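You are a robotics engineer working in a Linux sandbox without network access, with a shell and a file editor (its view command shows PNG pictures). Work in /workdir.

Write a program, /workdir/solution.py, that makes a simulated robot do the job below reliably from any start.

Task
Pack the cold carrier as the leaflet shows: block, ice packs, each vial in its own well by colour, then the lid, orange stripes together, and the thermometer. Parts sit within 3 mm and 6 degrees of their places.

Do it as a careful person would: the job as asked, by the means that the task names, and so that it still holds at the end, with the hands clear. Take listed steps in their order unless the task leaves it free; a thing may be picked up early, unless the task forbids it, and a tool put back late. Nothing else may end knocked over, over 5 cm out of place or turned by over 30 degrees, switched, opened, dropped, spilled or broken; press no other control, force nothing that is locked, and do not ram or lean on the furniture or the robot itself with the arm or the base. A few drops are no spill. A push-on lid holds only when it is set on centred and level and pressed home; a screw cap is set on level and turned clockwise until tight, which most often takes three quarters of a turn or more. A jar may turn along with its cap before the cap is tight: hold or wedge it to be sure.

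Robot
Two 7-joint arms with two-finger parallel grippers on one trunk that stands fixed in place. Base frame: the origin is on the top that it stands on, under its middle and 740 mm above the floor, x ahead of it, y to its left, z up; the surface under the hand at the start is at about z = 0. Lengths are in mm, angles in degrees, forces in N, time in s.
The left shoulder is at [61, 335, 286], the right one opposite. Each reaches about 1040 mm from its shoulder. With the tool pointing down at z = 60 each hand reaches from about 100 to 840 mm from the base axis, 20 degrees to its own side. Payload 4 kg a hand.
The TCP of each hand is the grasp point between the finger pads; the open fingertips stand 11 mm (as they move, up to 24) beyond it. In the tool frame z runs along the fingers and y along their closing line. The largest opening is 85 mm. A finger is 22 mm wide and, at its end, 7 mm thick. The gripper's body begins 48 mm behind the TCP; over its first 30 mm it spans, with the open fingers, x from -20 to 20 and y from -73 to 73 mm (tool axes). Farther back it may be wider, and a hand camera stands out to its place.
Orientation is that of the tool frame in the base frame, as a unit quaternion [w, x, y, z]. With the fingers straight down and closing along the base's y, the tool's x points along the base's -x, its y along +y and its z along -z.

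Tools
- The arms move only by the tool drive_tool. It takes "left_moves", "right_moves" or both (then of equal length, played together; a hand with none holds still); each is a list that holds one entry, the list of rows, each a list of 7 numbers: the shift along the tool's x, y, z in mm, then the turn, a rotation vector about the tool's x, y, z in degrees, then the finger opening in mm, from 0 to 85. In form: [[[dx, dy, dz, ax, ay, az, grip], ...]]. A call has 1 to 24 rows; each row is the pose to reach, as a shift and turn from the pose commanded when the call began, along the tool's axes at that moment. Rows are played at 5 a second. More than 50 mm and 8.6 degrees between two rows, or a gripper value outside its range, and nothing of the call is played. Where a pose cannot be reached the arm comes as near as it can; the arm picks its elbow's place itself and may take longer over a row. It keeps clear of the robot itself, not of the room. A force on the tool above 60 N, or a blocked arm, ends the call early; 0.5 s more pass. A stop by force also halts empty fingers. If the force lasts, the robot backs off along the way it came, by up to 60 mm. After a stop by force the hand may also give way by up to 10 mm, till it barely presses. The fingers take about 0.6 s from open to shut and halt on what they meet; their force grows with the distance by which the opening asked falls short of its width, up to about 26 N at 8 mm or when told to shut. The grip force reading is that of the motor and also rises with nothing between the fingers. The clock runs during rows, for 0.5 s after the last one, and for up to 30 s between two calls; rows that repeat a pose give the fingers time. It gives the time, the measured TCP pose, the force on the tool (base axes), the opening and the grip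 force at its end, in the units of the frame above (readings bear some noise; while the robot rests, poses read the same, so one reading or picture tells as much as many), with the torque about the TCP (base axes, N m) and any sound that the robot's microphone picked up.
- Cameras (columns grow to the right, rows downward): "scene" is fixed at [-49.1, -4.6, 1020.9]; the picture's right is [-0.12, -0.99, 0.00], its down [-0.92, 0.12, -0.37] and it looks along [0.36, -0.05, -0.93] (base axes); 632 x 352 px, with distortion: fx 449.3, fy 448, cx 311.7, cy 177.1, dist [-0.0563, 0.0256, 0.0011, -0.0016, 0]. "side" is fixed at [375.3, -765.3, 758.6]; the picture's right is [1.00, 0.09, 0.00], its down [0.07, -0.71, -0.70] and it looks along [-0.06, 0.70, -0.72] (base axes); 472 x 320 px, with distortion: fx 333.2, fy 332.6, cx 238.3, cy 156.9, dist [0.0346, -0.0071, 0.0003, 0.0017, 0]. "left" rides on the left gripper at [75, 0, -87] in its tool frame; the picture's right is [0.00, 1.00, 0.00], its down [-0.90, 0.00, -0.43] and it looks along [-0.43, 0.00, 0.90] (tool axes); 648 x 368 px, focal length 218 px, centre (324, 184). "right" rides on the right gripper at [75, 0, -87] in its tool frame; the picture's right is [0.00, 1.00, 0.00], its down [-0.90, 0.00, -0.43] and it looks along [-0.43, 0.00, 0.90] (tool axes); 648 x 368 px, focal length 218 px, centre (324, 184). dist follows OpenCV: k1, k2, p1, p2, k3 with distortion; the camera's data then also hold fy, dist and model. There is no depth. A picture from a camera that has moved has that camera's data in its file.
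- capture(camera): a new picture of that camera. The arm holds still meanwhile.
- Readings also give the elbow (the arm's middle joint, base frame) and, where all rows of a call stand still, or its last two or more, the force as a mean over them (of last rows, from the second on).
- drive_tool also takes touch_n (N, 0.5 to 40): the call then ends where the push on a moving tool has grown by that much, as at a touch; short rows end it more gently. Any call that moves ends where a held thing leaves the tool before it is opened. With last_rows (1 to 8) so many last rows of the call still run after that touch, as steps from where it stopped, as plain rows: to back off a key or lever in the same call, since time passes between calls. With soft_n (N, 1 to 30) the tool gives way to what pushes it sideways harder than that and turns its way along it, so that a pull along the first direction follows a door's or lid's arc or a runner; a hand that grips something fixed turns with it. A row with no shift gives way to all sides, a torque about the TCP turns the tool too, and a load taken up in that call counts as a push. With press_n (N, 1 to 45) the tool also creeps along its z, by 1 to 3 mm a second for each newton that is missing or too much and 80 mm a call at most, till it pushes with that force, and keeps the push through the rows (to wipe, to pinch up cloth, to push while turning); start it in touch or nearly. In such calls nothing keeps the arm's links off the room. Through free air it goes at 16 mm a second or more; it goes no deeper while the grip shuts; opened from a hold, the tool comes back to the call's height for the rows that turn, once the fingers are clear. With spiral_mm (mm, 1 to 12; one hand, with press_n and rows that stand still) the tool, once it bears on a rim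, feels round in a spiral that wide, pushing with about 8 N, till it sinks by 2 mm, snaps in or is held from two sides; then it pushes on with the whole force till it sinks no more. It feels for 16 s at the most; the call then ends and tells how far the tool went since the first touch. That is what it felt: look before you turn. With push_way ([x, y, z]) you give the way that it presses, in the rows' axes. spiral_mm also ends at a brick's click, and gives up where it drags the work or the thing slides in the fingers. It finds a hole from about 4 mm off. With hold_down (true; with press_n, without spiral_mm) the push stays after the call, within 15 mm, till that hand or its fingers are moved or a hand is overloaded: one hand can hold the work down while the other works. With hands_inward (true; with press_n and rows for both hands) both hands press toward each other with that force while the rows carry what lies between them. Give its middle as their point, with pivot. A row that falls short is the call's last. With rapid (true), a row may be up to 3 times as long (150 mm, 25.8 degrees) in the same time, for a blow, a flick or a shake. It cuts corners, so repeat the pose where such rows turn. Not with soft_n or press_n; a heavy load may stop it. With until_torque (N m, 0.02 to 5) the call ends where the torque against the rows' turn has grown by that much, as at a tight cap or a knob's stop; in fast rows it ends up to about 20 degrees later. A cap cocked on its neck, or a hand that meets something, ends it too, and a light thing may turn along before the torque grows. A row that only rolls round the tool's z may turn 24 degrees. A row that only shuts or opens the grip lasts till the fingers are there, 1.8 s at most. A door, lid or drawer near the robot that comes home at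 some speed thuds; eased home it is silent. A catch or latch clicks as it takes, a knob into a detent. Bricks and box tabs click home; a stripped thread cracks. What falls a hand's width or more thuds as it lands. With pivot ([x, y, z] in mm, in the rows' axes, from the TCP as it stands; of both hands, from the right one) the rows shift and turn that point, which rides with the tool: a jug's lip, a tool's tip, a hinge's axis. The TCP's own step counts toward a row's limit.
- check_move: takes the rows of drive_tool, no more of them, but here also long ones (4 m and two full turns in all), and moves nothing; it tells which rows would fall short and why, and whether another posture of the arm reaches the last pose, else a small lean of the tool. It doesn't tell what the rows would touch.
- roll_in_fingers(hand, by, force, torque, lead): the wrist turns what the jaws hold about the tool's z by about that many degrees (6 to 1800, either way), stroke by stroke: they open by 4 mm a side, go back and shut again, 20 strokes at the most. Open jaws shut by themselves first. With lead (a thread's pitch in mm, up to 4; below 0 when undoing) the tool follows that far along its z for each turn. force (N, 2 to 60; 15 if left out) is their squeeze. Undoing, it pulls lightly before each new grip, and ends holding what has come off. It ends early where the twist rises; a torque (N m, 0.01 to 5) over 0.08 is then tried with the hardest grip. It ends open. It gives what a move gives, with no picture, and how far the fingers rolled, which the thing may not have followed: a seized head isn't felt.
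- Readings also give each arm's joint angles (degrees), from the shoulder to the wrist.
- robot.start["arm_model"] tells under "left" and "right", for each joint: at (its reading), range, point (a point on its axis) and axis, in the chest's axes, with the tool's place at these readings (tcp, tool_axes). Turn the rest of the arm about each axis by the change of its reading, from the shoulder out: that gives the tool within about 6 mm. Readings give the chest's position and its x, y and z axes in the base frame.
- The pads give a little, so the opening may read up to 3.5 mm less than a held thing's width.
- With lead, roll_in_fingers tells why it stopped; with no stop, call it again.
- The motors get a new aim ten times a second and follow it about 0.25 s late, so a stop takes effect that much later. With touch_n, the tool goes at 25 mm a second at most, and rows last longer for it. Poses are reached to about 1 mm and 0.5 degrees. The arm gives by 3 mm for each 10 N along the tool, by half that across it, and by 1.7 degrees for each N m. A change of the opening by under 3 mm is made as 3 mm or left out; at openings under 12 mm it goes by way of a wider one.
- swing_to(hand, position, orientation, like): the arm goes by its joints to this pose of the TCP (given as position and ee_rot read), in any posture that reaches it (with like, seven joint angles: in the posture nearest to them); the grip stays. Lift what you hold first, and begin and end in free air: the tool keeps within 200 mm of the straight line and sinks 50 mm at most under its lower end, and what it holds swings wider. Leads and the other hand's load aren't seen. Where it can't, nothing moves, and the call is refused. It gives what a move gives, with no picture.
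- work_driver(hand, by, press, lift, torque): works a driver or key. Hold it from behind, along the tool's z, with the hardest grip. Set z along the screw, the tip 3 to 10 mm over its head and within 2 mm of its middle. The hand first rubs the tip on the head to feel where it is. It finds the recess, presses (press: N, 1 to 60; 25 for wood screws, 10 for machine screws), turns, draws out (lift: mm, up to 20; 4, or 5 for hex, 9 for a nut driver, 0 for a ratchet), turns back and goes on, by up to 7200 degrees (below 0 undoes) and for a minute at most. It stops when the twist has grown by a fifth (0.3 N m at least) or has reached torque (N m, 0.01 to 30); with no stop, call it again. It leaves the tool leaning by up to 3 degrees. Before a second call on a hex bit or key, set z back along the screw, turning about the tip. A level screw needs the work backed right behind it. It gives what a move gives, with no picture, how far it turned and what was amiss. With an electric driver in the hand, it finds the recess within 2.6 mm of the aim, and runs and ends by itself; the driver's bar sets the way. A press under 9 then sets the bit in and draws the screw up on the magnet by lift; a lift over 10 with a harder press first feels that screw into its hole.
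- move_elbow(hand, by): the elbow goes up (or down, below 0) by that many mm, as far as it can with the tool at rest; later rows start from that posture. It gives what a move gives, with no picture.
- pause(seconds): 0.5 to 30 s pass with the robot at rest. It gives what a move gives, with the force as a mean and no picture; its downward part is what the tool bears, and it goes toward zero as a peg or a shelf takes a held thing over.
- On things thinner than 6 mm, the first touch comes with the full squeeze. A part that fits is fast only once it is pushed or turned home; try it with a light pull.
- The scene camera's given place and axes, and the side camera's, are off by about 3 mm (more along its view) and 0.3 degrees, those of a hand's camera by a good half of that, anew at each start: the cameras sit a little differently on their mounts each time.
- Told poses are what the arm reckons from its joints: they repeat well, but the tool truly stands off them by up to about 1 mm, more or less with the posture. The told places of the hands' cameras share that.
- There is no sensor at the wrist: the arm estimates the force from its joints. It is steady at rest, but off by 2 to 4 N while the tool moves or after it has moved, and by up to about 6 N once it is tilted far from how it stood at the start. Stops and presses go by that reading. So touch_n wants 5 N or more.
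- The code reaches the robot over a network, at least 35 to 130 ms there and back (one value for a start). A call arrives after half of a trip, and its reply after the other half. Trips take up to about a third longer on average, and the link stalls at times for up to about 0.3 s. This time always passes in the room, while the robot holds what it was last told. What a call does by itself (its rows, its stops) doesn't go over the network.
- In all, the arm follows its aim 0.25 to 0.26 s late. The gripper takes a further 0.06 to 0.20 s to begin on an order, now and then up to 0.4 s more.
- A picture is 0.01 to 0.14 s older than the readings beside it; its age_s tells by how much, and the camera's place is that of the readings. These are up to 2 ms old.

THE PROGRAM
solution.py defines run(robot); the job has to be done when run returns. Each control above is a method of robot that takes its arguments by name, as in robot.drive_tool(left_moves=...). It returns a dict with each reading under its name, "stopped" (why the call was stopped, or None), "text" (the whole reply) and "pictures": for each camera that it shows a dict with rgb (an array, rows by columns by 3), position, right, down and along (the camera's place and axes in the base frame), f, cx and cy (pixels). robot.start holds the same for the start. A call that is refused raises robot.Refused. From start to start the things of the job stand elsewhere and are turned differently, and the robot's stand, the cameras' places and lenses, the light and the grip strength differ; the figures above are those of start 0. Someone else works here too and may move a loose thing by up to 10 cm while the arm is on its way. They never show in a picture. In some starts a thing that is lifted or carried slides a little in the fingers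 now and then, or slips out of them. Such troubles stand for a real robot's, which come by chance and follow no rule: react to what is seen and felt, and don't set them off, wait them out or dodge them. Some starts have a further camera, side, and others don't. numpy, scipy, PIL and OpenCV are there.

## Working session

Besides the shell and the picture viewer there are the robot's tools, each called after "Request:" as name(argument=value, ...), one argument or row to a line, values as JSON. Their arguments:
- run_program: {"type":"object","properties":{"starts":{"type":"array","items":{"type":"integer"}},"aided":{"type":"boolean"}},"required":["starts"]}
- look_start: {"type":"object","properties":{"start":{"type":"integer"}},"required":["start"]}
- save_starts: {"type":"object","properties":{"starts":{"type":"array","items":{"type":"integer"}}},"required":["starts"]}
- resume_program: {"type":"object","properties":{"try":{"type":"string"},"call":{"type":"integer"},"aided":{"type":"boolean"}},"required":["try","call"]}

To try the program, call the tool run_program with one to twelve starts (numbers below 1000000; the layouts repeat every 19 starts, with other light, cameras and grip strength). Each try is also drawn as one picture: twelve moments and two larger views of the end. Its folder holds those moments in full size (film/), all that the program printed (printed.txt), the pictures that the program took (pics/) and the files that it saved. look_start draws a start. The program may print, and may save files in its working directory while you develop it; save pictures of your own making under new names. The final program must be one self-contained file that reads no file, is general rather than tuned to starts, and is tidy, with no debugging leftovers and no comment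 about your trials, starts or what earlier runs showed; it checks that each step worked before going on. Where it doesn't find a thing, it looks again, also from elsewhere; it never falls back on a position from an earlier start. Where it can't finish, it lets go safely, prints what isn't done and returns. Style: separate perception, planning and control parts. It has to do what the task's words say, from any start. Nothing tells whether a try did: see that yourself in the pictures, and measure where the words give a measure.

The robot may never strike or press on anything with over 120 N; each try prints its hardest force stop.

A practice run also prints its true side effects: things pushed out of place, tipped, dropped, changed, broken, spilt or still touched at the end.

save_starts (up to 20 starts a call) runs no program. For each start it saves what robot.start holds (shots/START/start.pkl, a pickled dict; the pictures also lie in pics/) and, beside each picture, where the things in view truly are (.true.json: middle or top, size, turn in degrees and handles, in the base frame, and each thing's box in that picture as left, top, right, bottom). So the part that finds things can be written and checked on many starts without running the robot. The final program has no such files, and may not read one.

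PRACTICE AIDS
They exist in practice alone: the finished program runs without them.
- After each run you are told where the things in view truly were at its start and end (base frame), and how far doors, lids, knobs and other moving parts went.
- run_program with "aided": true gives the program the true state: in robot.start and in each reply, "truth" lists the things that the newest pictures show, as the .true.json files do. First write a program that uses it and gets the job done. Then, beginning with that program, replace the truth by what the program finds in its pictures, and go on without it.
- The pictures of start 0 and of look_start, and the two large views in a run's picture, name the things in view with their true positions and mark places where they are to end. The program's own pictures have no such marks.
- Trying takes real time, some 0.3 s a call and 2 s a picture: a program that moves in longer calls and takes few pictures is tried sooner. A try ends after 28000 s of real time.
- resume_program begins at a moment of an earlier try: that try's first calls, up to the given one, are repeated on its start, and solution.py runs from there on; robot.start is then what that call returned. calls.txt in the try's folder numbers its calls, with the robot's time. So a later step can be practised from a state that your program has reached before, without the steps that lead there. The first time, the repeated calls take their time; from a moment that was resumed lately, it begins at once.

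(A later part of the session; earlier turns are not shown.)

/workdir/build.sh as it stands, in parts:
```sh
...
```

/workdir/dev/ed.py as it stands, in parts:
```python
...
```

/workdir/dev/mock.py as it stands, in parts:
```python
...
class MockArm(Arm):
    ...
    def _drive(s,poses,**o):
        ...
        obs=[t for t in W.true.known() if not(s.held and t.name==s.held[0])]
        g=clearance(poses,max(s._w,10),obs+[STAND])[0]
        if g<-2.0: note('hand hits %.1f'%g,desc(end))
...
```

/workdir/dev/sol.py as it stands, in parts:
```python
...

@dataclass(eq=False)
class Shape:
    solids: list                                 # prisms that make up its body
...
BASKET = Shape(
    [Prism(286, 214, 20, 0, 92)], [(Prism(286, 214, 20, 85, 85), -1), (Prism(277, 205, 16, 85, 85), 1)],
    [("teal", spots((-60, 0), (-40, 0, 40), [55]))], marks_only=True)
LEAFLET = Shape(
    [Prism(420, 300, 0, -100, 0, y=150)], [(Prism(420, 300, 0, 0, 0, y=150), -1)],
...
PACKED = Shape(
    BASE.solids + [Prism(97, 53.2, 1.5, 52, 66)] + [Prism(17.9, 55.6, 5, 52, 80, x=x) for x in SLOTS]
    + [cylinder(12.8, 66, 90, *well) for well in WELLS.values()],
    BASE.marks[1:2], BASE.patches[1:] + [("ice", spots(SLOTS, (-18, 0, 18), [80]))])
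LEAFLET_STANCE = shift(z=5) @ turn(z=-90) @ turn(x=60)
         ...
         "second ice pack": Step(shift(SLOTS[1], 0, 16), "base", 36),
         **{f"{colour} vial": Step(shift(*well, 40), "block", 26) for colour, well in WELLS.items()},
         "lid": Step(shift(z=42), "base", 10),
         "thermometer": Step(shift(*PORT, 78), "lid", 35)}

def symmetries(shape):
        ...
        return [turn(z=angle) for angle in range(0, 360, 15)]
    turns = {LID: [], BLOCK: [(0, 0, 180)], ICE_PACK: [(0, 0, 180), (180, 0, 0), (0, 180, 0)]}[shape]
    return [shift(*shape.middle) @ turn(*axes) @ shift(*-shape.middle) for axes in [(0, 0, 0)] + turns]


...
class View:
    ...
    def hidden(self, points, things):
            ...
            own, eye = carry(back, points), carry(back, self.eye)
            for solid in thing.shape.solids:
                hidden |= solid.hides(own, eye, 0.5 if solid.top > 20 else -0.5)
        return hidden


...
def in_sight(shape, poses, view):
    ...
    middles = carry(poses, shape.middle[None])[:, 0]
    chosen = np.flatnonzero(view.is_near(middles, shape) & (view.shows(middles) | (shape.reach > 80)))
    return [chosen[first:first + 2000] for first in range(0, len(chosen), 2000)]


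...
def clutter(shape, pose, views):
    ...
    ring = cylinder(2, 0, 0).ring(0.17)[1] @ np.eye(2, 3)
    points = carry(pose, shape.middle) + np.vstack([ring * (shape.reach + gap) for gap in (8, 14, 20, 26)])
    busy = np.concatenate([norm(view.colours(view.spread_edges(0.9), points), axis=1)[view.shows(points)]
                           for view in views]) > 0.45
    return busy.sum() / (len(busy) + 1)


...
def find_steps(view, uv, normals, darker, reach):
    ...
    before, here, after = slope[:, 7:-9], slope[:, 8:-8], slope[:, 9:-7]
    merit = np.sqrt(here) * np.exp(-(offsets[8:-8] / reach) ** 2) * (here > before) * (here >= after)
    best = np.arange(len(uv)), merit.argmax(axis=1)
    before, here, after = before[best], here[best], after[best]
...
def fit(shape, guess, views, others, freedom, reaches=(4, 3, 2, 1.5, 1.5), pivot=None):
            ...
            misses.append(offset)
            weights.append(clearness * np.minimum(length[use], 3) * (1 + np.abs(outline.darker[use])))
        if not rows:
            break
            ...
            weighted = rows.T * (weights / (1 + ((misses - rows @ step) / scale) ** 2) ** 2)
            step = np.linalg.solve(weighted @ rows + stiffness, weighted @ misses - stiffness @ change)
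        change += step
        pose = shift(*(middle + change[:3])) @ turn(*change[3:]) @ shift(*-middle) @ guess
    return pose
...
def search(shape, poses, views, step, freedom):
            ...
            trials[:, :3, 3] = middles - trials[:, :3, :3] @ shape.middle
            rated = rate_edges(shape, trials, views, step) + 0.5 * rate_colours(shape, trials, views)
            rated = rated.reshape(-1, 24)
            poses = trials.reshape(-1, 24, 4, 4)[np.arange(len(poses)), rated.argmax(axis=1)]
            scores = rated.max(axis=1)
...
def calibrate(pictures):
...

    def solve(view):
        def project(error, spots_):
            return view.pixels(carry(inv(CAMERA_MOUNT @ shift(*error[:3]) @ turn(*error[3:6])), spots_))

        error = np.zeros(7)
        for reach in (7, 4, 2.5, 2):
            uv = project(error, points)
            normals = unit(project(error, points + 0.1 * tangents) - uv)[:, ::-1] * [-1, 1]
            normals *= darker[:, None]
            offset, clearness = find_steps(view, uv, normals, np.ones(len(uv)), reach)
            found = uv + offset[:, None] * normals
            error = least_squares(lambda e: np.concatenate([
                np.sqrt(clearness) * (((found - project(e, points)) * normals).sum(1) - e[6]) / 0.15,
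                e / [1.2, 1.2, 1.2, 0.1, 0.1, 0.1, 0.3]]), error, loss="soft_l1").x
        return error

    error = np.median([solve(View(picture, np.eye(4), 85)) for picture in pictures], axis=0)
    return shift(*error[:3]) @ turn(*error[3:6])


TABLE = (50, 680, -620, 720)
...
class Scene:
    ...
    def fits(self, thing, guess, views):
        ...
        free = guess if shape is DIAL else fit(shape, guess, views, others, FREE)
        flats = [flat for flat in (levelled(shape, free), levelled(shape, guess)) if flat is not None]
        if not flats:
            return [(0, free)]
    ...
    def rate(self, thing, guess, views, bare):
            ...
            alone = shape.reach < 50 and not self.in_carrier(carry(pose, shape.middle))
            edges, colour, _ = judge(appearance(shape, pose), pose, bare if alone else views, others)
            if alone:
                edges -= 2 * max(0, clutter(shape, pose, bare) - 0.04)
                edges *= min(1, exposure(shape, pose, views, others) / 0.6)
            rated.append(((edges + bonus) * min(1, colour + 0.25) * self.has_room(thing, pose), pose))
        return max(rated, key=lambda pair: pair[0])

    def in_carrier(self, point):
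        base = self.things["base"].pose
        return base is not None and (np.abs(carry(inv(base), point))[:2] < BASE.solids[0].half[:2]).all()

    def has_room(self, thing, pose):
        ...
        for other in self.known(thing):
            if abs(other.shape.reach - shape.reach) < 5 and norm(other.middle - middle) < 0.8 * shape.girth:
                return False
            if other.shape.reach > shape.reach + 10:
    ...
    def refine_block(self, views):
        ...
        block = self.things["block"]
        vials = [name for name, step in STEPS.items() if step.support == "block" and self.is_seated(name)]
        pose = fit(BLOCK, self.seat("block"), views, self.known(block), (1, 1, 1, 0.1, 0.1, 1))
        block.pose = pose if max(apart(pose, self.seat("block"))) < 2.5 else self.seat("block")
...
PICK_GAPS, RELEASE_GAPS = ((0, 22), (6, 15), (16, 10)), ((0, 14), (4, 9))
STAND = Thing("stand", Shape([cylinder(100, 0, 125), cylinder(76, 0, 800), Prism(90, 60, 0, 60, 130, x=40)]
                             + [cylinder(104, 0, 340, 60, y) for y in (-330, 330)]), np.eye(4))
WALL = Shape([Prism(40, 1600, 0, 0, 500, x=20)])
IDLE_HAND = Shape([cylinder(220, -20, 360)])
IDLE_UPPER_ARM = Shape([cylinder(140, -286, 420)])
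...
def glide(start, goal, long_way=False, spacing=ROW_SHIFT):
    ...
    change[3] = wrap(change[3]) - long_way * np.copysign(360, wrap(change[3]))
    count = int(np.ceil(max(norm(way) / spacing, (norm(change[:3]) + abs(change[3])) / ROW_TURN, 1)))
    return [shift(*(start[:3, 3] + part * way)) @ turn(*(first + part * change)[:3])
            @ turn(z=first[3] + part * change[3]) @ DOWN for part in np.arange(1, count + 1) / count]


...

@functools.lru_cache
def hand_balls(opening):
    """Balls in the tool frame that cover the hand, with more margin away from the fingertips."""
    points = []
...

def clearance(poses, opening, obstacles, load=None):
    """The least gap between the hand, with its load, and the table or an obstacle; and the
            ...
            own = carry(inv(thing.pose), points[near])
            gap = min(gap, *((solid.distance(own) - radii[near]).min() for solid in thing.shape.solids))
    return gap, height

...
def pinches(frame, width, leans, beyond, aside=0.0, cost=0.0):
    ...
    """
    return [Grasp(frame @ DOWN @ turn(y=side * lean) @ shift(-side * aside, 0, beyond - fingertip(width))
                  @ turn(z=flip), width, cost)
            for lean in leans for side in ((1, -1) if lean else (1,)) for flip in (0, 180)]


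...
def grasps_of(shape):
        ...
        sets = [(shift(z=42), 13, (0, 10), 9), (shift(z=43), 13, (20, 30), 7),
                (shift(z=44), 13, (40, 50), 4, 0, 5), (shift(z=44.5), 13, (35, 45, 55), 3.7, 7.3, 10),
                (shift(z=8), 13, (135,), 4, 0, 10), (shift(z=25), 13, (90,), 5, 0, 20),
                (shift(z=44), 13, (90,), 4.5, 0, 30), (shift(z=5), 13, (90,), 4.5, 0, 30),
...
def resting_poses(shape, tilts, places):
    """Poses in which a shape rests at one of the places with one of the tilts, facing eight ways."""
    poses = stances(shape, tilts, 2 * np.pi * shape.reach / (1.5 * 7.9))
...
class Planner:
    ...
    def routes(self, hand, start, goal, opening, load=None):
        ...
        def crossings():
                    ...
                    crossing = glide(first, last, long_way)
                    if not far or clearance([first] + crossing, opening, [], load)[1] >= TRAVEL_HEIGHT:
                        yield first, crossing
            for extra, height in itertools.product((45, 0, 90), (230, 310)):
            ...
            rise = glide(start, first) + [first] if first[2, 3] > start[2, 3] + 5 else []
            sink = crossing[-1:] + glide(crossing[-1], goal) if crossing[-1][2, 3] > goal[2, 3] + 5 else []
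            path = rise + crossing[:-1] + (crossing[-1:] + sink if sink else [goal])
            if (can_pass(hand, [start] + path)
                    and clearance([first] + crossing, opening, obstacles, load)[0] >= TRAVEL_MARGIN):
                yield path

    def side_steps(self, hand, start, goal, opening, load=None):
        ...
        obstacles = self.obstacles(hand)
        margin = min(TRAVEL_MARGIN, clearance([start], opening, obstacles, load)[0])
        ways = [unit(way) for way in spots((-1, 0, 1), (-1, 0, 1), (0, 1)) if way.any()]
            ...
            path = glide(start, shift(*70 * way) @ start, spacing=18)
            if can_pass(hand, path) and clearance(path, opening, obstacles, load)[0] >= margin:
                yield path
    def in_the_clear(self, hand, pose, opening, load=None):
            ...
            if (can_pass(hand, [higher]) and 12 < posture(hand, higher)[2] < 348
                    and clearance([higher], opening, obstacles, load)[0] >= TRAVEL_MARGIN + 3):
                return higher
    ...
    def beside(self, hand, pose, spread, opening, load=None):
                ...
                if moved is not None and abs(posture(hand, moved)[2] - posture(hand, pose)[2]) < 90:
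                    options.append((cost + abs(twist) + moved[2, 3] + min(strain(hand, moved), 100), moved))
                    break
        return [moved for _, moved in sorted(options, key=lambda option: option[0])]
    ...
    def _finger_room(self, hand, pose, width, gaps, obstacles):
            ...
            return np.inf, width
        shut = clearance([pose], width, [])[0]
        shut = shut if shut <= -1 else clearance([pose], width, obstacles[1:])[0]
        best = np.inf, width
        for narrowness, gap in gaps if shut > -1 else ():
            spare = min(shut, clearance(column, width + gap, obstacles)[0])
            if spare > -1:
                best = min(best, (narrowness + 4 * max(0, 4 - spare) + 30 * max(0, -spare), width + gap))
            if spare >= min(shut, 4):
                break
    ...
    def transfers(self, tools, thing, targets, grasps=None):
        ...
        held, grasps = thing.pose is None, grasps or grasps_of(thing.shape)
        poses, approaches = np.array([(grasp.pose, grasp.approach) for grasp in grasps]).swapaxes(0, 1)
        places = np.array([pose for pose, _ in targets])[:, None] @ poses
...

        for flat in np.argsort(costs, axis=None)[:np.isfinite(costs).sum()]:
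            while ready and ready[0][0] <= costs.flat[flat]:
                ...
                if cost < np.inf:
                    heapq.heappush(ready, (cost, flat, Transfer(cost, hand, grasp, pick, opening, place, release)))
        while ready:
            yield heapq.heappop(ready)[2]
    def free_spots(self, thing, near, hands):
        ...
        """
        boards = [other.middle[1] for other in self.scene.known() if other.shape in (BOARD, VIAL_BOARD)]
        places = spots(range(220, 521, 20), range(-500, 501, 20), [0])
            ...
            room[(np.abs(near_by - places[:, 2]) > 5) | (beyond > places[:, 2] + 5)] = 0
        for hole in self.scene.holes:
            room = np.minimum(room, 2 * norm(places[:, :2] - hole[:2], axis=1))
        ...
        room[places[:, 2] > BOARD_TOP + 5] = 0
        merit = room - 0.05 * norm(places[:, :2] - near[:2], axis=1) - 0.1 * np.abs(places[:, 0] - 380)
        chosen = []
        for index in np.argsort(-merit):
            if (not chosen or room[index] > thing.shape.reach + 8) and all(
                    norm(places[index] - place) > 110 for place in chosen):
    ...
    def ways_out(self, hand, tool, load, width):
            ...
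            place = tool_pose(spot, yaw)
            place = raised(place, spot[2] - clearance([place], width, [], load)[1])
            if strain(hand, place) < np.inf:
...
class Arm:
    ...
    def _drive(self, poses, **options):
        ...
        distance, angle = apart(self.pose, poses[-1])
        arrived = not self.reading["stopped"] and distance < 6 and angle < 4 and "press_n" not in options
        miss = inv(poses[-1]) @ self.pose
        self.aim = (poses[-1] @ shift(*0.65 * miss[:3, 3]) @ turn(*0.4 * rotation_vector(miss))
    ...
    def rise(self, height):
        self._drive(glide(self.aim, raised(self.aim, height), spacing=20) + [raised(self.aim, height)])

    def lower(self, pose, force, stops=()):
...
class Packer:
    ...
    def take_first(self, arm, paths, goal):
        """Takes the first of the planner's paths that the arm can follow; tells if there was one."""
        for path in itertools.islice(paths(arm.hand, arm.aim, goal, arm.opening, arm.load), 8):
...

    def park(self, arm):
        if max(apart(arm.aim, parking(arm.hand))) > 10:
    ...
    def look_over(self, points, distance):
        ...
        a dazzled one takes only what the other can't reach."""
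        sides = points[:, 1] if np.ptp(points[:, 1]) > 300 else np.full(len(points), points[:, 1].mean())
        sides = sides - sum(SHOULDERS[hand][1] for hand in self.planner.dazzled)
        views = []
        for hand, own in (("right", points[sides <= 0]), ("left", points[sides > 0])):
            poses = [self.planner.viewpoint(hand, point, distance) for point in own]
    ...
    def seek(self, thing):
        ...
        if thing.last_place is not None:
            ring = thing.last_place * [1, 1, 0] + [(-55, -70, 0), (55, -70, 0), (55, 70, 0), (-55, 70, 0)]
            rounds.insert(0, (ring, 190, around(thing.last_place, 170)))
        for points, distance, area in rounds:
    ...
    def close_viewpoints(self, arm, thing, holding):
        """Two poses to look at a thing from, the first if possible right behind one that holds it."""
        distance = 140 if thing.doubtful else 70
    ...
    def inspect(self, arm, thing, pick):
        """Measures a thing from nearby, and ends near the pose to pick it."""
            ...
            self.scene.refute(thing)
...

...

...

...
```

```bash
cd /workdir/dev; cat > e1.py <<'EOF'
from ed import *
sub(B,'''    [Prism(286, 214, 20, 0, 92)], [(Prism(286, 214, 20, 85, 85), -1), (Prism(277, 205, 16, 85, 85), 1)],
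''','''    [Prism(286, 214, 20, 0, 92)],
    [(Prism(286, 214, 20, 85, 85), -1), (Prism(277, 205, 16, 85, 85), 1)],
''')
sub(B,'''    BASE.solids + [Prism(97, 53.2, 1.5, 52, 66)] + [Prism(17.9, 55.6, 5, 52, 80, x=x) for x in SLOTS]
''','''    BASE.solids + [Prism(97, 53.2, 1.5, 52, 66)]
    + [Prism(17.9, 55.6, 5, 52, 80, x=x) for x in SLOTS]
''')
sub(B,'''         **{f"{colour} vial": Step(shift(*well, 40), "block", 26) for colour, well in WELLS.items()},
''','''         **{f"{colour} vial": Step(shift(*well, 40), "block", 26)
            for colour, well in WELLS.items()},
''')
between(B,'    turns = {LID: []','',"""    halves = {LID: [], BLOCK: [turn(z=180)], ICE_PACK: [turn(z=180), turn(x=180), turn(y=180)]}
    return [shift(*shape.middle) @ turned @ shift(*-shape.middle)
            for turned in [np.eye(4)] + halves[shape]]


""")
sub(C,'''    chosen = np.flatnonzero(view.is_near(middles, shape) & (view.shows(middles) | (shape.reach > 80)))
''','''    shown = view.shows(middles) | (shape.reach > 80)
    chosen = np.flatnonzero(shown & view.is_near(middles, shape))
''')
sub(C,'''    points = carry(pose, shape.middle) + np.vstack([ring * (shape.reach + gap) for gap in (8, 14, 20, 26)])
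    busy = np.concatenate([norm(view.colours(view.spread_edges(0.9), points), axis=1)[view.shows(points)]
                           for view in views]) > 0.45
''','''    rings = np.vstack([ring * (shape.reach + gap) for gap in (8, 14, 20, 26)])
    points = carry(pose, shape.middle) + rings
    edges = [view.colours(view.spread_edges(0.9), points)[view.shows(points)] for view in views]
    busy = norm(np.vstack(edges), axis=1) > 0.45
''')
sub(C,'''    merit = np.sqrt(here) * np.exp(-(offsets[8:-8] / reach) ** 2) * (here > before) * (here >= after)
''','''    peaks = (here > before) & (here >= after)
    merit = np.sqrt(here) * np.exp(-(offsets[8:-8] / reach) ** 2) * peaks
''')
sub(C,'''            weights.append(clearness * np.minimum(length[use], 3) * (1 + np.abs(outline.darker[use])))
''','''            weights.append(clearness * (length.clip(0, 3) * (1 + np.abs(outline.darker)))[use])
''')
sub(C,'''            step = np.linalg.solve(weighted @ rows + stiffness, weighted @ misses - stiffness @ change)
''','''            step = np.linalg.solve(weighted @ rows + stiffness,
                                   weighted @ misses - stiffness @ change)
''')
sub(C,'''            rated = rate_edges(shape, trials, views, step) + 0.5 * rate_colours(shape, trials, views)
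            rated = rated.reshape(-1, 24)
''','''            rated = (rate_edges(shape, trials, views, step)
                     + 0.5 * rate_colours(shape, trials, views)).reshape(-1, 24)
''')
between(C,'    def solve(view):','    error = np.median([solve','''    def solve(view):
        def project(error, marks):
            camera = CAMERA_MOUNT @ shift(*error[:3]) @ turn(*error[3:6])
            return view.pixels(carry(inv(camera), marks))

        def misses(error):
            off = ((found - project(error, points)) * normals).sum(axis=1) - error[6]
            return np.append(np.sqrt(clearness) * off / 0.15, error / usual)

        error, usual = np.zeros(7), [1.2, 1.2, 1.2, 0.1, 0.1, 0.1, 0.3]  # shift, turn, edges' bias
        for reach in (7, 4, 2.5, 2):
            uv = project(error, points)
            normals = unit(project(error, points + 0.1 * tangents) - uv)[:, ::-1] * [-1, 1]
            normals *= darker[:, None]
            offset, clearness = find_steps(view, uv, normals, np.ones(len(uv)), reach)
            found = uv + offset[:, None] * normals
            error = least_squares(misses, error, loss="soft_l1").x
        return error

''')
sub(D,'''        flats = [flat for flat in (levelled(shape, free), levelled(shape, guess)) if flat is not None]
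''','''        flats = [levelled(shape, pose) for pose in (free, guess)]
        flats = [flat for flat in flats if flat is not None]
''')
sub(D,'''            edges, colour, _ = judge(appearance(shape, pose), pose, bare if alone else views, others)
''','''            witnesses = bare if alone else views
            edges, colour, _ = judge(appearance(shape, pose), pose, witnesses, others)
''')
sub(D,'''            rated.append(((edges + bonus) * min(1, colour + 0.25) * self.has_room(thing, pose), pose))
''','''            score = (edges + bonus) * min(1, colour + 0.25) * self.has_room(thing, pose)
            rated.append((score, pose))
''')
sub(D,'''        base = self.things["base"].pose
        return base is not None and (np.abs(carry(inv(base), point))[:2] < BASE.solids[0].half[:2]).all()
''','''        base, half = self.things["base"].pose, BASE.solids[0].half
        return base is not None and (np.abs(carry(inv(base), point)) < half)[:2].all()
''')
sub(D,'''            if abs(other.shape.reach - shape.reach) < 5 and norm(other.middle - middle) < 0.8 * shape.girth:
''','''            alike = abs(other.shape.reach - shape.reach) < 5
            if alike and norm(other.middle - middle) < 0.8 * shape.girth:
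''')
sub(D,'''        vials = [name for name, step in STEPS.items() if step.support == "block" and self.is_seated(name)]
''','''        vials = [name for name in STEPS if STEPS[name].support == "block" and self.is_seated(name)]
''')
between(E,'STAND = Thing','WALL =','''STAND = Thing("stand", Shape(
    [cylinder(100, 0, 125), cylinder(76, 0, 800), Prism(90, 60, 0, 60, 130, x=40)]
    + [cylinder(104, 0, 340, 60, y) for y in (-330, 330)]), np.eye(4))
''')
sub(E,'''    count = int(np.ceil(max(norm(way) / spacing, (norm(change[:3]) + abs(change[3])) / ROW_TURN, 1)))
    return [shift(*(start[:3, 3] + part * way)) @ turn(*(first + part * change)[:3])
            @ turn(z=first[3] + part * change[3]) @ DOWN for part in np.arange(1, count + 1) / count]
''','''    turning = norm(change[:3]) + abs(change[3])
    count = int(np.ceil(max(norm(way) / spacing, turning / ROW_TURN, 1)))
    return [shift(*(start[:3, 3] + part * way)) @ turn(*(first + part * change)[:3])
            @ turn(z=first[3] + part * change[3]) @ DOWN
            for part in np.arange(1, count + 1) / count]
''')
sub(E,'''            gap = min(gap, *((solid.distance(own) - radii[near]).min() for solid in thing.shape.solids))
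''','''            for solid in thing.shape.solids:
                gap = min(gap, (solid.distance(own) - radii[near]).min())
''')
between(E,'    return [Grasp(frame @ DOWN','\n\n@functools','''    return [Grasp(frame @ DOWN @ turn(y=side * lean)
                  @ shift(-side * aside, 0, beyond - fingertip(width)) @ turn(z=flip), width, cost)
            for lean in leans for side in ((1, -1) if lean else (1,)) for flip in (0, 180)]
''')
sub(E,'''(40, 50), 4, 0, 5), (shift(z=44.5)''','''(40, 50), 4, 0, 5),
                (shift(z=44.5)''')
sub(E,'Poses in which a shape rests at one of the places with one of the tilts, facing eight ways.','Poses in which a shape rests at one of the places with one of the tilts, facing 8 ways.')
sub(E,'''                    if not far or clearance([first] + crossing, opening, [], load)[1] >= TRAVEL_HEIGHT:
''','''                    if not far or headroom([first] + crossing, opening, load) >= TRAVEL_HEIGHT:
''')
sub(E,'''            sink = crossing[-1:] + glide(crossing[-1], goal) if crossing[-1][2, 3] > goal[2, 3] + 5 else []
            path = rise + crossing[:-1] + (crossing[-1:] + sink if sink else [goal])
            if (can_pass(hand, [start] + path)
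                    and clearance([first] + crossing, opening, obstacles, load)[0] >= TRAVEL_MARGIN):
''','''            last = crossing[-1]
            sink = [last, last] + glide(last, goal) if last[2, 3] > goal[2, 3] + 5 else [goal]
            path = rise + crossing[:-1] + sink
            if (can_pass(hand, [start] + path)
                    and clearance([first] + crossing, opening, obstacles, load) >= TRAVEL_MARGIN):
''')
between(E,'def clearance(','@dataclass(eq=False)\nclass Grasp','''def swept_balls(poses, opening, load):
    """The middles and radii of balls that cover the hand and its load at all the poses."""
    points, radii = hand_balls(round(opening))
    if load:
        points = np.vstack([points, carry(load.pose, load.shape.skin)])
        radii = np.append(radii, np.zeros(len(load.shape.skin)))
    return carry(np.array(poses), points).reshape(-1, 3), np.tile(radii, len(poses))


def headroom(poses, opening, load=None):
    """The least height of the hand, with its load, above the table."""
    points, radii = swept_balls(poses, opening, load)
    return (points[:, 2] - radii).min()


def clearance(poses, opening, obstacles, load=None):
    """The least gap between the hand, with its load, and the table or an obstacle."""
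    points, radii = swept_balls(poses, opening, load)
    gap = (points[:, 2] - radii).min()
    for thing in obstacles:
        near = np.flatnonzero(norm(points - thing.middle, axis=1) - radii < thing.shape.reach + 25)
        if len(near):
            own = carry(inv(thing.pose), points[near])
            for solid in thing.shape.solids:
                gap = min(gap, (solid.distance(own) - radii[near]).min())
    return gap


''')
sub(E,'clearance([start], opening, obstacles, load)[0]','clearance([start], opening, obstacles, load)')
sub(E,'clearance(path, opening, obstacles, load)[0]','clearance(path, opening, obstacles, load)')
sub(E,'clearance([higher], opening, obstacles, load)[0]','clearance([higher], opening, obstacles, load)')
sub(E,'clearance([pose], width, [])[0]','headroom([pose], width)')
sub(E,'clearance([pose], width, obstacles[1:])[0]','clearance([pose], width, obstacles[1:])')
sub(E,'clearance(column, width + gap, obstacles)[0]','clearance(column, width + gap, obstacles)')
sub(E,'clearance([place], width, [], load)[1]','headroom([place], width, load)')
sub('dev/mock.py','obs+[STAND])[0]','obs+[STAND])')
sub(E,'''                    options.append((cost + abs(twist) + moved[2, 3] + min(strain(hand, moved), 100), moved))
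''','''                    effort = abs(twist) + moved[2, 3] + min(strain(hand, moved), 100)
                    options.append((cost + effort, moved))
''')
sub(E,'''                best = min(best, (narrowness + 4 * max(0, 4 - spare) + 30 * max(0, -spare), width + gap))
''','''                cost = narrowness + 4 * max(0, 4 - spare) + 30 * max(0, -spare)
                best = min(best, (cost, width + gap))
''')
between(E,'        poses, approaches = np.array([(grasp.pose','        for flat in np.argsort(costs','''        approaches = np.array([grasp.approach for grasp in grasps])
        places = np.array([pose for pose, _ in targets])[:, None] @ [grasp.pose for grasp in grasps]
        fixed = np.add.outer([cost for _, cost in targets], [grasp.cost for grasp in grasps])
        hands, costs, picks = list(tools), [], {}
        for hand in hands:
            picks[hand] = tools[hand][None] if held else thing.pose @ approaches
            now, then, last = (posture(hand, at)[2] for at in (tools[hand], picks[hand], places))
            costs.append(fixed + (0 if held else strain(hand, picks[hand])) + strain(hand, places)
                         + 0.06 * np.abs(then - now) + (0.3 if held else 0.03) * np.abs(last - then)
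                         + 100 * (hand in self.dazzled))
        costs, rooms, ready = np.array(costs), {}, []

        def room(hand, pose, grasp, thing_pose, gaps):
            key = hand, pose_key(pose), gaps
            if key not in rooms:
                obstacles = [Thing(thing.name, thing.shape, thing_pose),
                             *self.obstacles(hand, thing)]
                rooms[key] = self._finger_room(hand, pose, grasp.width, gaps, obstacles)
            return rooms[key]

''')
sub(E,'''                    heapq.heappush(ready, (cost, flat, Transfer(cost, hand, grasp, pick, opening, place, release)))
''','''                    transfer = Transfer(cost, hand, grasp, pick, opening, place, release)
                    heapq.heappush(ready, (cost, flat, transfer))
''')
between(E,'        boards = [other.middle[1]','        for hole in self.scene.holes','''        boards = [other for other in self.scene.known() if other.shape in (BOARD, VIAL_BOARD)]
        border, reach = max([board.middle[1] for board in boards] + [160]) + 140, thing.shape.reach
        places = spots(range(220, 521, 20), range(-500, 501, 20), [0])
        spans = np.array([norm((places - SHOULDERS[hand])[:, :2], axis=1) for hand in hands])
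        places = places[((spans > 240) & (spans < 640)).any(axis=0)]
        places[:, 2] = self.scene.ground(places, thing)
        room = np.minimum(border - places[:, 1], reach + 70)
        for offset in spots((-1, 0, 1), (-1, 0, 1), [0]):
            near_by, beyond = (self.scene.ground(places + offset * distance, thing)
                               for distance in (min(reach + 15, 75), reach + 15))
            room[(np.abs(near_by - places[:, 2]) > 5) | (beyond > places[:, 2] + 5)] = 0
''')
sub(E,'''        merit = room - 0.05 * norm(places[:, :2] - near[:2], axis=1) - 0.1 * np.abs(places[:, 0] - 380)
''','''        merit = room - 0.05 * norm((places - near)[:, :2], axis=1) - 0.1 * np.abs(places[:, 0] - 380)
''')
sub(E,'room[index] > thing.shape.reach + 8','room[index] > reach + 8')
sub(E,'''        merit = room - 0.05 * norm((places - near)[:, :2], axis=1) - 0.1 * np.abs(places[:, 0] - 380)
''','''        way, off_middle = norm((places - near)[:, :2], axis=1), np.abs(places[:, 0] - 380)
        merit = room - 0.05 * way - 0.1 * off_middle
''')
sub(F,'''        arrived = not self.reading["stopped"] and distance < 6 and angle < 4 and "press_n" not in options
''','''        unhindered = not self.reading["stopped"] and "press_n" not in options
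        arrived = unhindered and distance < 6 and angle < 4
''')
sub(F,'''        self._drive(glide(self.aim, raised(self.aim, height), spacing=20) + [raised(self.aim, height)])
''','''        goal = raised(self.aim, height)
        self._drive(glide(self.aim, goal, spacing=20) + [goal])
''')
sub(G,"Takes the first of the planner's paths that the arm can follow; tells if there was one.","Takes the first of the planned paths that the arm can follow; tells if there was one.")
sub(G,'''        sides = points[:, 1] if np.ptp(points[:, 1]) > 300 else np.full(len(points), points[:, 1].mean())
        sides = sides - sum''','''        sides = points[:, 1]
        if np.ptp(sides) <= 300:
            sides = np.full(len(points), sides.mean())
        sides = sides - sum''')
sub(G,'''            ring = thing.last_place * [1, 1, 0] + [(-55, -70, 0), (55, -70, 0), (55, 70, 0), (-55, 70, 0)]
''','''            ring = thing.last_place * [1, 1, 0] + spots((-55, 55), (-70, 70), [0])[[0, 2, 3, 1]]
''')
sub(G,'Two poses to look at a thing from, the first if possible right behind one that holds it.','Two poses to look at a thing from, the first if possible behind one that holds it.')
sub(G,'''        views = [view for view, _ in self.look_from(arm, self.close_viewpoints(arm, thing, pick)[::-1])]
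''','''        poses = self.close_viewpoints(arm, thing, pick)[::-1]
        views = [view for view, _ in self.look_from(arm, poses)]
''')
sub(G,'''        return (direct, True) if direct and not (detour and detour.cost < direct.cost + 80) else (detour, False)
''','''        if direct and not (detour and detour.cost < direct.cost + 80):
            return direct, True
        return detour, False
''')
sub(G,'''            arm.follow(next(path for path in (glide(arm.aim, transfer.place, way) for way in (False, True))
                            if can_pass(arm.hand, path)))
            arm.follow([transfer.place])
            self.let_go(arm, transfer.release)
''','''            self.turn_in_place(arm, transfer)
''')
sub(G,'''    def set_down(self''','''    def turn_in_place(self, arm, transfer):
        """Turns a part that sits in its hole, by the way round that the wrist allows."""
        short, long = (glide(arm.aim, transfer.place, long_way) for long_way in (False, True))
        arm.follow(short if can_pass(arm.hand, short) else long)
        arm.follow([transfer.place])
        self.let_go(arm, transfer.release)

    def set_down(self''')
sub(G,'''            hover = self.planner.in_the_clear(arm.hand, raised(place, step.depth + height), arm.opening, arm.load)
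''','''            hover = self.clear_above(arm, place, step.depth + height)
''')
sub(G,'''        above = self.planner.in_the_clear(arm.hand, raised(transfer.place, 30), arm.opening, arm.load)
''','''        above = self.clear_above(arm, transfer.place, 30)
''')
sub(G,'''        above = self.planner.in_the_clear(arm.hand, raised(transfer.pick, 25), arm.opening)
''','''        above = self.clear_above(arm, transfer.pick, 25)
''')
sub(G,'''    def park(self''','''    def clear_above(self, arm, pose, height):
        """The lowest clear pose for the hand that is at least that high over another one."""
        return self.planner.in_the_clear(arm.hand, raised(pose, height), arm.opening, arm.load)

    def park(self''')
sub(G,'''            for hop in HOPS:
                if depth - 10 < height() < depth + 10:
                    aside = shift(*hop @ np.array([np.cross(place[:3, 1], [0, 0, 1]), place[:3, 1]]))
''','''            for hop in HOPS @ [np.cross(place[:3, 1], [0, 0, 1]), place[:3, 1]]:
                if depth - 10 < height() < depth + 10:
                    aside = shift(*hop)
''')
sub(G,'''        if not (self.scene.find(thing, views, None, [thing.pose]) and self.scene.is_seated(thing.name)
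                or self.scene.find(thing, views, around(thing.middle, 115), [thing.pose])):
            self.scene.lose(thing)
''','''        if self.scene.find(thing, views, None, [thing.pose]) and self.scene.is_seated(thing.name):
            return
        if not self.scene.find(thing, views, around(thing.middle, 115), [thing.pose]):
            self.scene.lose(thing)
''')
EOF
python e1.py && ../build.sh debug && awk 'length>100{print FILENAME":"FNR": "$0}' ../src/*.py; python -m pyflakes sol.py 2>&1 | head; grep -n "clearance(" *.py | grep -v "^sol.py" | cut -c1-120; export OMP_NUM_THREADS=1 OPENBLAS_NUM_THREADS=1; (python mock.py "[0]" "range(59,68)" | cut -c1-150) & (python mock.py "[0]" "range(68,78)" | cut -c1-150); wait
```

```text
python3.13: No module named pyflakes
dbg1.py:17:                    print(h,desc(p),'strain %.0f'%st,'shut %.1f'%clearance([p],g.width,obs[1:])[0],'open %.1f
e1.py:116:sub(E,'''                    if not far or clearance([first] + crossing, opening, [], load)[1] >= TRAVEL_HEIGH
e1.py:122:                    and clearance([first] + crossing, opening, obstacles, load)[0] >= TRAVEL_MARGIN):
e1.py:127:                    and clearance([first] + crossing, opening, obstacles, load) >= TRAVEL_MARGIN):
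e1.py:129:between(E,'def clearance(','@dataclass(eq=False)\nclass Grasp','''def swept_balls(poses, opening, load):
e1.py:144:def clearance(poses, opening, obstacles, load=None):
e1.py:158:sub(E,'clearance([start], opening, obstacles, load)[0]','clearance([start], opening, obstacles, load)')
e1.py:159:sub(E,'clearance(path, opening, obstacles, load)[0]','clearance(path, opening, obstacles, load)')
e1.py:160:sub(E,'clearance([higher], opening, obstacles, load)[0]','clearance([higher], opening, obstacles, load)')
e1.py:161:sub(E,'clearance([pose], width, [])[0]','headroom([pose], width)')
e1.py:162:sub(E,'clearance([pose], width, obstacles[1:])[0]','clearance([pose], width, obstacles[1:])')
e1.py:163:sub(E,'clearance(column, width + gap, obstacles)[0]','clearance(column, width + gap, obstacles)')
e1.py:164:sub(E,'clearance([place], width, [], load)[1]','headroom([place], width, load)')
mc2.py:17:            out.append((round(clearance(col,g.width+10,[T]+P.obstacles('left',T)[:-1])[0],1),g.width,a,desc(q)
mock.py:39:        g=clearance(poses,max(s._w,10),obs+[STAND])
p2.py:7:        print(h,desc(P[i]),G[i].cost,c[i].round(),np.round(posture(h,P[i])),clearance([P[i]],13,[]),clearance([P
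p2.py:10:    if g.cost==10 and -P[i][2,2]>.5 and abs(P[i][2,1])<.14: print(desc(P[i]),[np.round(posture(h,P[i])) for h i
68 11 seed 0 ok calls 225 rows 1487 pics 83 swings 0 18s
69 12 seed 0 ok calls 199 rows 1297 pics 77 swings 0 7s
70 13 seed 0 ok calls 206 rows 1352 pics 80 swings 0 7s
71 14 seed 0 ok calls 204 rows 1357 pics 77 swings 0 9s
72 15 seed 0 ok calls 200 rows 1278 pics 77 swings 0 7s
73 16 seed 0 ok calls 225 rows 1550 pics 83 swings 0 24s
74 17 seed 0 ok calls 202 rows 1322 pics 77 swings 0 6s
75 18 seed 0 ok calls 222 rows 1487 pics 83 swings 0 19s
76 0 seed 0 ok calls 200 rows 1308 pics 77 swings 0 7s
77 1 seed 0 ok calls 197 rows 1241 pics 77 swings 0 6s
59 2 seed 0 ok calls 224 rows 1524 pics 83 swings 0 26s
60 3 seed 0 ok calls 226 rows 1556 pics 83 swings 0 22s
61 4 seed 0 ok calls 202 rows 1356 pics 77 swings 0 6s
62 5 seed 0 ok calls 200 rows 1297 pics 77 swings 0 7s
63 6 seed 0 ok calls 200 rows 1277 pics 77 swings 0 7s
64 7 seed 0 ok calls 201 rows 1297 pics 77 swings 0 6s
65 8 seed 0 ok calls 198 rows 1276 pics 77 swings 0 6s
66 9 seed 0 ok calls 231 rows 1659 pics 82 swings 0 18s
67 10 seed 0 ok calls 225 rows 1533 pics 83 swings 0 17s
```

```bash
cd /workdir/dev; export OMP_NUM_THREADS=1 OPENBLAS_NUM_THREADS=1; cp sol.py /tmp/sol_snapshot.py; nohup nice python mock.py "[1,2,3]" "range(59,78)" > /tmp/mock1.txt 2>&1 &
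echo started
```

```text
started
```

Request:
run_program(
  starts=[135,136,137,138,139,140],
  aided=true,
)

```text
start 135: the program ran to its end; ended at 624 s after 453 calls; force stops 0; side effects: none; picture: runs/031_start135/film.png
truly, at the start (base frame, mm): cold carrier base middle [422.0, 193.0, 26.0], turned -2.0 degrees; cold block middle [450.0, -43.0, 37.0], turned 138.0 degrees; cold carrier lid middle [446.0, 419.0, 63.0], turned -91.0 degrees; frozen vial middle [362.0, -33.0, 29.0], turned -90.0 degrees; frozen vial middle [362.0, -108.0, 29.0], turned -90.0 degrees; frozen vial middle [362.0, -183.0, 29.0], turned -90.0 degrees; frozen vial middle [297.0, -33.0, 29.0], turned -90.0 degrees; frozen vial middle [222.0, -98.0, 6.0], turned 101.0 degrees; frozen vial middle [196.0, -181.0, 25.0], turned -135.0 degrees; ice pack middle [307.0, 471.0, 37.0], turned -91.0 degrees; ice pack middle [306.0, 371.0, 37.0], turned -91.0 degrees; dial thermometer middle [390.0, -278.0, 24.0], turned 44.0 degrees; teal t-shirt middle [404.0, 680.0, 49.0], its own corners (two of the hem, then the upper outer ends) [[413.0, 587.0, 10.0], [385.0, 690.0, 7.0], [534.0, 599.0, 17.0], [344.0, 612.0, 6.0]], the middle of its top edge [436.0, 789.0, 10.0], 12% lying open; laundry basket middle [427.0, 688.0, 43.0], turned 0.0 degrees; ice pack board middle [386.0, 420.0, 8.0], turned -91.0 degrees; vial board middle [387.0, -108.0, 19.0], turned -90.0 degrees
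truly, at the end (base frame, mm): cold carrier base middle [422.0, 193.0, 26.0], turned -2.0 degrees; cold block middle [422.0, 194.0, 45.0], turned 179.0 degrees; cold carrier lid middle [421.0, 193.0, 89.0], turned -1.0 degrees; frozen vial middle [421.0, 179.0, 65.0], turned -70.0 degrees; frozen vial middle [456.0, 179.0, 65.0], turned -51.0 degrees; frozen vial middle [388.0, 209.0, 65.0], turned -27.0 degrees; frozen vial middle [421.0, 208.0, 65.0], turned -53.0 degrees; frozen vial middle [456.0, 207.0, 65.0], turned 41.0 degrees; frozen vial middle [387.0, 180.0, 65.0], turned -81.0 degrees; ice pack middle [354.0, 195.0, 49.0], turned 178.0 degrees; ice pack middle [489.0, 191.0, 49.0], turned 178.0 degrees; dial thermometer middle [477.0, 225.0, 102.0], turned -1.0 degrees; teal t-shirt middle [404.0, 680.0, 49.0], its own corners (two of the hem, then the upper outer ends) [[413.0, 587.0, 10.0], [385.0, 690.0, 7.0], [534.0, 599.0, 17.0], [344.0, 612.0, 6.0]], the middle of its top edge [436.0, 789.0, 10.0], 12% lying open; laundry basket middle [427.0, 688.0, 43.0], turned 0.0 degrees; ice pack board middle [386.0, 420.0, 8.0], turned -91.0 degrees
Trying again: the first ice pack has slipped.
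Trying again: the blue vial has slipped.
The carrier is packed.
calls 453 time 623.8 cpu 118

start 136: the program ran to its end; ended at 589 s after 399 calls; force stops 0; side effects: none; picture: runs/031_start136/film.png
truly, at the start (base frame, mm): cold carrier base middle [324.0, -65.0, 26.0], turned 7.0 degrees; cold block middle [435.0, -230.0, 37.0], turned 78.0 degrees; cold carrier lid middle [440.0, 214.0, 63.0], turned -90.0 degrees; frozen vial middle [362.0, -233.0, 29.0], turned -90.0 degrees; frozen vial middle [362.0, -308.0, 29.0], turned -90.0 degrees; frozen vial middle [362.0, -383.0, 29.0], turned -90.0 degrees; frozen vial middle [297.0, -233.0, 29.0], turned -90.0 degrees; frozen vial middle [297.0, -308.0, 29.0], turned -90.0 degrees; frozen vial middle [344.0, -447.0, 25.0], turned 108.0 degrees; ice pack middle [300.0, 264.0, 37.0], turned -90.0 degrees; ice pack middle [300.0, 164.0, 37.0], turned -90.0 degrees; dial thermometer middle [540.0, -506.0, 24.0], turned 20.0 degrees; vial board middle [387.0, -308.0, 19.0], turned -90.0 degrees; ice pack board middle [380.0, 214.0, 8.0], turned -90.0 degrees; cold carrier leaflet middle [644.0, -50.0, 133.0], turned -90.0 degrees
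truly, at the end (base frame, mm): cold carrier base middle [324.0, -65.0, 26.0], turned 7.0 degrees; cold block middle [323.0, -64.0, 45.0], turned 7.0 degrees; cold carrier lid middle [324.0, -65.0, 89.0], turned 6.0 degrees; frozen vial middle [325.0, -78.0, 65.0], turned -58.0 degrees; frozen vial middle [359.0, -74.0, 65.0], turned -38.0 degrees; frozen vial middle [288.0, -54.0, 65.0], turned -52.0 degrees; frozen vial middle [321.0, -50.0, 65.0], turned -69.0 degrees; frozen vial middle [355.0, -47.0, 65.0], turned -60.0 degrees; frozen vial middle [291.0, -82.0, 65.0], turned -170.0 degrees; ice pack middle [256.0, -73.0, 49.0], turned -174.0 degrees; ice pack middle [392.0, -58.0, 49.0], turned -173.0 degrees; dial thermometer middle [376.0, -25.0, 102.0], turned 7.0 degrees; teal t-shirt middle [404.0, 480.0, 49.0], its own corners (two of the hem, then the upper outer ends) [[413.0, 387.0, 10.0], [385.0, 490.0, 7.0], [534.0, 399.0, 17.0], [344.0, 412.0, 6.0]], the middle of its top edge [436.0, 589.0, 10.0], 12% lying open; laundry basket middle [427.0, 488.0, 43.0], turned 0.0 degrees; vial board middle [387.0, -308.0, 19.0], turned -90.0 degrees
The carrier is packed.
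calls 399 time 588.9 cpu 99

start 137: the program ran to its end; ended at 488 s after 362 calls; force stops 0; side effects: none; picture: runs/031_start137/film.png
truly, at the start (base frame, mm): cold carrier base middle [325.0, -77.0, 26.0], turned -4.0 degrees; cold block middle [396.0, -228.0, 37.0], turned 110.0 degrees; cold carrier lid middle [399.0, 201.0, 63.0], turned 1.0 degrees; frozen vial middle [297.0, -290.0, 29.0], turned -78.0 degrees; frozen vial middle [313.0, -363.0, 29.0], turned -78.0 degrees; frozen vial middle [328.0, -437.0, 29.0], turned -78.0 degrees; frozen vial middle [233.0, -304.0, 29.0], turned -78.0 degrees; frozen vial middle [249.0, -377.0, 29.0], turned -78.0 degrees; frozen vial middle [193.0, -444.0, 25.0], turned -61.0 degrees; ice pack middle [250.0, 219.0, 37.0], turned -90.0 degrees; ice pack middle [249.0, 119.0, 37.0], turned -90.0 degrees; dial thermometer middle [426.0, -416.0, 28.0], turned -78.0 degrees; vial board middle [337.0, -358.0, 19.0], turned -78.0 degrees; cold carrier leaflet middle [594.0, -100.0, 133.0], turned -90.0 degrees; ice pack board middle [330.0, 169.0, 8.0], turned -90.0 degrees
truly, at the end (base frame, mm): cold carrier base middle [325.0, -77.0, 26.0], turned -4.0 degrees; cold block middle [324.0, -77.0, 45.0], turned 176.0 degrees; cold carrier lid middle [325.0, -76.0, 89.0], turned -4.0 degrees; frozen vial middle [324.0, -91.0, 65.0], turned -34.0 degrees; frozen vial middle [358.0, -93.0, 65.0], turned -8.0 degrees; frozen vial middle [291.0, -61.0, 65.0], turned -44.0 degrees; frozen vial middle [325.0, -63.0, 65.0], turned -48.0 degrees; frozen vial middle [359.0, -65.0, 65.0], turned -37.0 degrees; frozen vial middle [290.0, -88.0, 65.0], turned 69.0 degrees; ice pack middle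 [393.0, -81.0, 49.0], turned 177.0 degrees; ice pack middle [257.0, -72.0, 49.0], turned 176.0 degrees; dial thermometer middle [383.0, -45.0, 102.0], turned -6.0 degrees; teal t-shirt middle [354.0, 430.0, 49.0], its own corners (two of the hem, then the upper outer ends) [[363.0, 337.0, 10.0], [335.0, 440.0, 7.0], [484.0, 349.0, 17.0], [294.0, 362.0, 6.0]], the middle of its top edge [386.0, 539.0, 10.0], 12% lying open; laundry basket middle [377.0, 438.0, 43.0], turned 0.0 degrees; vial board middle [337.0, -358.0, 19.0], turned -78.0 degrees
The carrier is packed.
calls 362 time 487.7 cpu 80

start 138: the program ran to its end; ended at 514 s after 406 calls; force stops 0; side effects: none; picture: runs/031_start138/film.png
truly, at the start (base frame, mm): cold carrier base middle [390.0, -51.0, 26.0], turned 25.0 degrees; cold block middle [440.0, -238.0, 37.0], turned -44.0 degrees; cold carrier lid middle [448.0, 211.0, 63.0], turned -92.0 degrees; frozen vial middle [362.0, -233.0, 29.0], turned -90.0 degrees; frozen vial middle [362.0, -308.0, 29.0], turned -90.0 degrees; frozen vial middle [396.0, -479.0, 25.0], turned -11.0 degrees; frozen vial middle [297.0, -233.0, 29.0], turned -90.0 degrees; frozen vial middle [297.0, -308.0, 29.0], turned -90.0 degrees; frozen vial middle [359.0, -471.0, 25.0], turned 147.0 degrees; ice pack middle [309.0, 266.0, 37.0], turned -92.0 degrees; ice pack middle [306.0, 166.0, 37.0], turned -92.0 degrees; dial thermometer middle [462.0, -383.0, 28.0], turned -90.0 degrees; vial board middle [387.0, -308.0, 19.0], turned -90.0 degrees; cold carrier leaflet middle [644.0, -50.0, 133.0], turned -90.0 degrees; ice pack board middle [388.0, 213.0, 8.0], turned -92.0 degrees
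truly, at the end (base frame, mm): cold carrier base middle [390.0, -51.0, 26.0], turned 25.0 degrees; cold block middle [390.0, -51.0, 45.0], turned 25.0 degrees; cold carrier lid middle [389.0, -51.0, 89.0], turned 25.0 degrees; frozen vial middle [396.0, -63.0, 65.0], turned -76.0 degrees; frozen vial middle [427.0, -48.0, 65.0], turned -53.0 degrees; frozen vial middle [353.0, -53.0, 65.0], turned 47.0 degrees; frozen vial middle [384.0, -38.0, 65.0], turned -73.0 degrees; frozen vial middle [415.0, -24.0, 65.0], turned -55.0 degrees; frozen vial middle [365.0, -78.0, 65.0], turned -156.0 degrees; ice pack middle [451.0, -22.0, 49.0], turned -154.0 degrees; ice pack middle [329.0, -81.0, 49.0], turned -154.0 degrees; dial thermometer middle [425.0, 4.0, 102.0], turned 24.0 degrees; teal t-shirt middle [404.0, 480.0, 49.0], its own corners (two of the hem, then the upper outer ends) [[413.0, 387.0, 10.0], [385.0, 490.0, 7.0], [534.0, 399.0, 17.0], [344.0, 412.0, 6.0]], the middle of its top edge [436.0, 589.0, 10.0], 12% lying open; laundry basket middle [427.0, 488.0, 43.0], turned 0.0 degrees; vial board middle [387.0, -308.0, 19.0], turned -90.0 degrees
The carrier is packed.
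calls 406 time 513.6 cpu 99

start 139: the program ran to its end; ended at 504 s after 384 calls; force stops 0; side effects: none; picture: runs/031_start139/film.png
truly, at the start (base frame, mm): cold carrier base middle [413.0, -72.0, 26.0], turned 5.0 degrees; cold block middle [448.0, -246.0, 37.0], turned 69.0 degrees; cold carrier lid middle [472.0, 213.0, 63.0], turned -89.0 degrees; frozen vial middle [362.0, -233.0, 29.0], turned -90.0 degrees; frozen vial middle [362.0, -308.0, 29.0], turned -90.0 degrees; frozen vial middle [362.0, -383.0, 29.0], turned -90.0 degrees; frozen vial middle [297.0, -233.0, 29.0], turned -90.0 degrees; frozen vial middle [297.0, -308.0, 29.0], turned -90.0 degrees; frozen vial middle [320.0, -448.0, 25.0], turned -157.0 degrees; ice pack middle [302.0, 257.0, 37.0], turned -89.0 degrees; ice pack middle [304.0, 157.0, 37.0], turned -89.0 degrees; dial thermometer middle [462.0, -383.0, 28.0], turned -90.0 degrees; vial board middle [387.0, -308.0, 19.0], turned -90.0 degrees; cold carrier leaflet middle [646.0, -33.0, 133.0], turned -90.0 degrees; ice pack board middle [383.0, 208.0, 8.0], turned -89.0 degrees
truly, at the end (base frame, mm): cold carrier base middle [413.0, -72.0, 26.0], turned 5.0 degrees; cold block middle [414.0, -73.0, 45.0], turned 4.0 degrees; cold carrier lid middle [414.0, -71.0, 89.0], turned 5.0 degrees; frozen vial middle [415.0, -86.0, 65.0], turned -81.0 degrees; frozen vial middle [449.0, -84.0, 65.0], turned -58.0 degrees; frozen vial middle [413.0, -58.0, 65.0], turned -76.0 degrees; frozen vial middle [447.0, -56.0, 65.0], turned -59.0 degrees; frozen vial middle [381.0, -89.0, 65.0], turned -29.0 degrees; ice pack middle [482.0, -67.0, 49.0], turned -175.0 degrees; ice pack middle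 [346.0, -78.0, 49.0], turned -175.0 degrees; dial thermometer middle [467.0, -33.0, 102.0], turned 4.0 degrees; teal t-shirt middle [404.0, 480.0, 49.0], its own corners (two of the hem, then the upper outer ends) [[413.0, 387.0, 10.0], [385.0, 490.0, 7.0], [534.0, 399.0, 17.0], [344.0, 412.0, 6.0]], the middle of its top edge [436.0, 589.0, 10.0], 12% lying open; laundry basket middle [427.0, 488.0, 43.0], turned 0.0 degrees; vial board middle [387.0, -308.0, 19.0], turned -90.0 degrees
Trying again: the block has slipped.
The carrier is packed.
calls 384 time 504.1 cpu 84

start 140: the program ran to its end; ended at 726 s after 601 calls; force stops 0; side effects: none; picture: runs/031_start140/film.png
truly, at the start (base frame, mm): cold carrier base middle [433.0, -50.0, 26.0], turned 70.0 degrees; cold block middle [348.0, -234.0, 37.0], turned 0.0 degrees; cold carrier lid middle [449.0, 216.0, 63.0], turned -89.0 degrees; frozen vial middle [313.0, -334.0, 29.0], turned 0.0 degrees; frozen vial middle [388.0, -334.0, 29.0], turned 0.0 degrees; frozen vial middle [349.0, -466.0, 25.0], turned -158.0 degrees; frozen vial middle [313.0, -399.0, 29.0], turned 0.0 degrees; frozen vial middle [388.0, -399.0, 29.0], turned 0.0 degrees; frozen vial middle [239.0, -370.0, 25.0], turned -164.0 degrees; ice pack middle [308.0, 263.0, 37.0], turned -89.0 degrees; ice pack middle [310.0, 163.0, 37.0], turned -89.0 degrees; dial thermometer middle [463.0, -234.0, 28.0], turned 0.0 degrees; cold carrier leaflet middle [644.0, -50.0, 133.0], turned -90.0 degrees; vial board middle [388.0, -309.0, 19.0], turned 0.0 degrees; ice pack board middle [389.0, 215.0, 8.0], turned -89.0 degrees
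truly, at the end (base frame, mm): cold carrier base middle [433.0, -50.0, 26.0], turned 70.0 degrees; cold block middle [432.0, -51.0, 45.0], turned 70.0 degrees; cold carrier lid middle [433.0, -50.0, 89.0], turned 70.0 degrees; frozen vial middle [446.0, -55.0, 65.0], turned 26.0 degrees; frozen vial middle [457.0, -23.0, 65.0], turned 36.0 degrees; frozen vial middle [407.0, -77.0, 65.0], turned -102.0 degrees; frozen vial middle [419.0, -45.0, 65.0], turned -32.0 degrees; frozen vial middle [431.0, -13.0, 65.0], turned 70.0 degrees; frozen vial middle [434.0, -87.0, 65.0], turned -135.0 degrees; ice pack middle [409.0, -114.0, 49.0], turned -110.0 degrees; ice pack middle [457.0, 13.0, 49.0], turned -112.0 degrees; dial thermometer middle [420.0, 14.0, 102.0], turned 70.0 degrees; teal t-shirt middle [404.0, 480.0, 49.0], its own corners (two of the hem, then the upper outer ends) [[413.0, 387.0, 10.0], [385.0, 490.0, 7.0], [534.0, 399.0, 17.0], [344.0, 412.0, 6.0]], the middle of its top edge [436.0, 589.0, 10.0], 12% lying open; laundry basket middle [427.0, 488.0, 43.0], turned 0.0 degrees; vial board middle [387.0, -309.0, 19.0], turned 0.0 degrees
Trying again: the red vial has slipped.
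The carrier is packed.
calls 601 time 725.7 cpu 198
```

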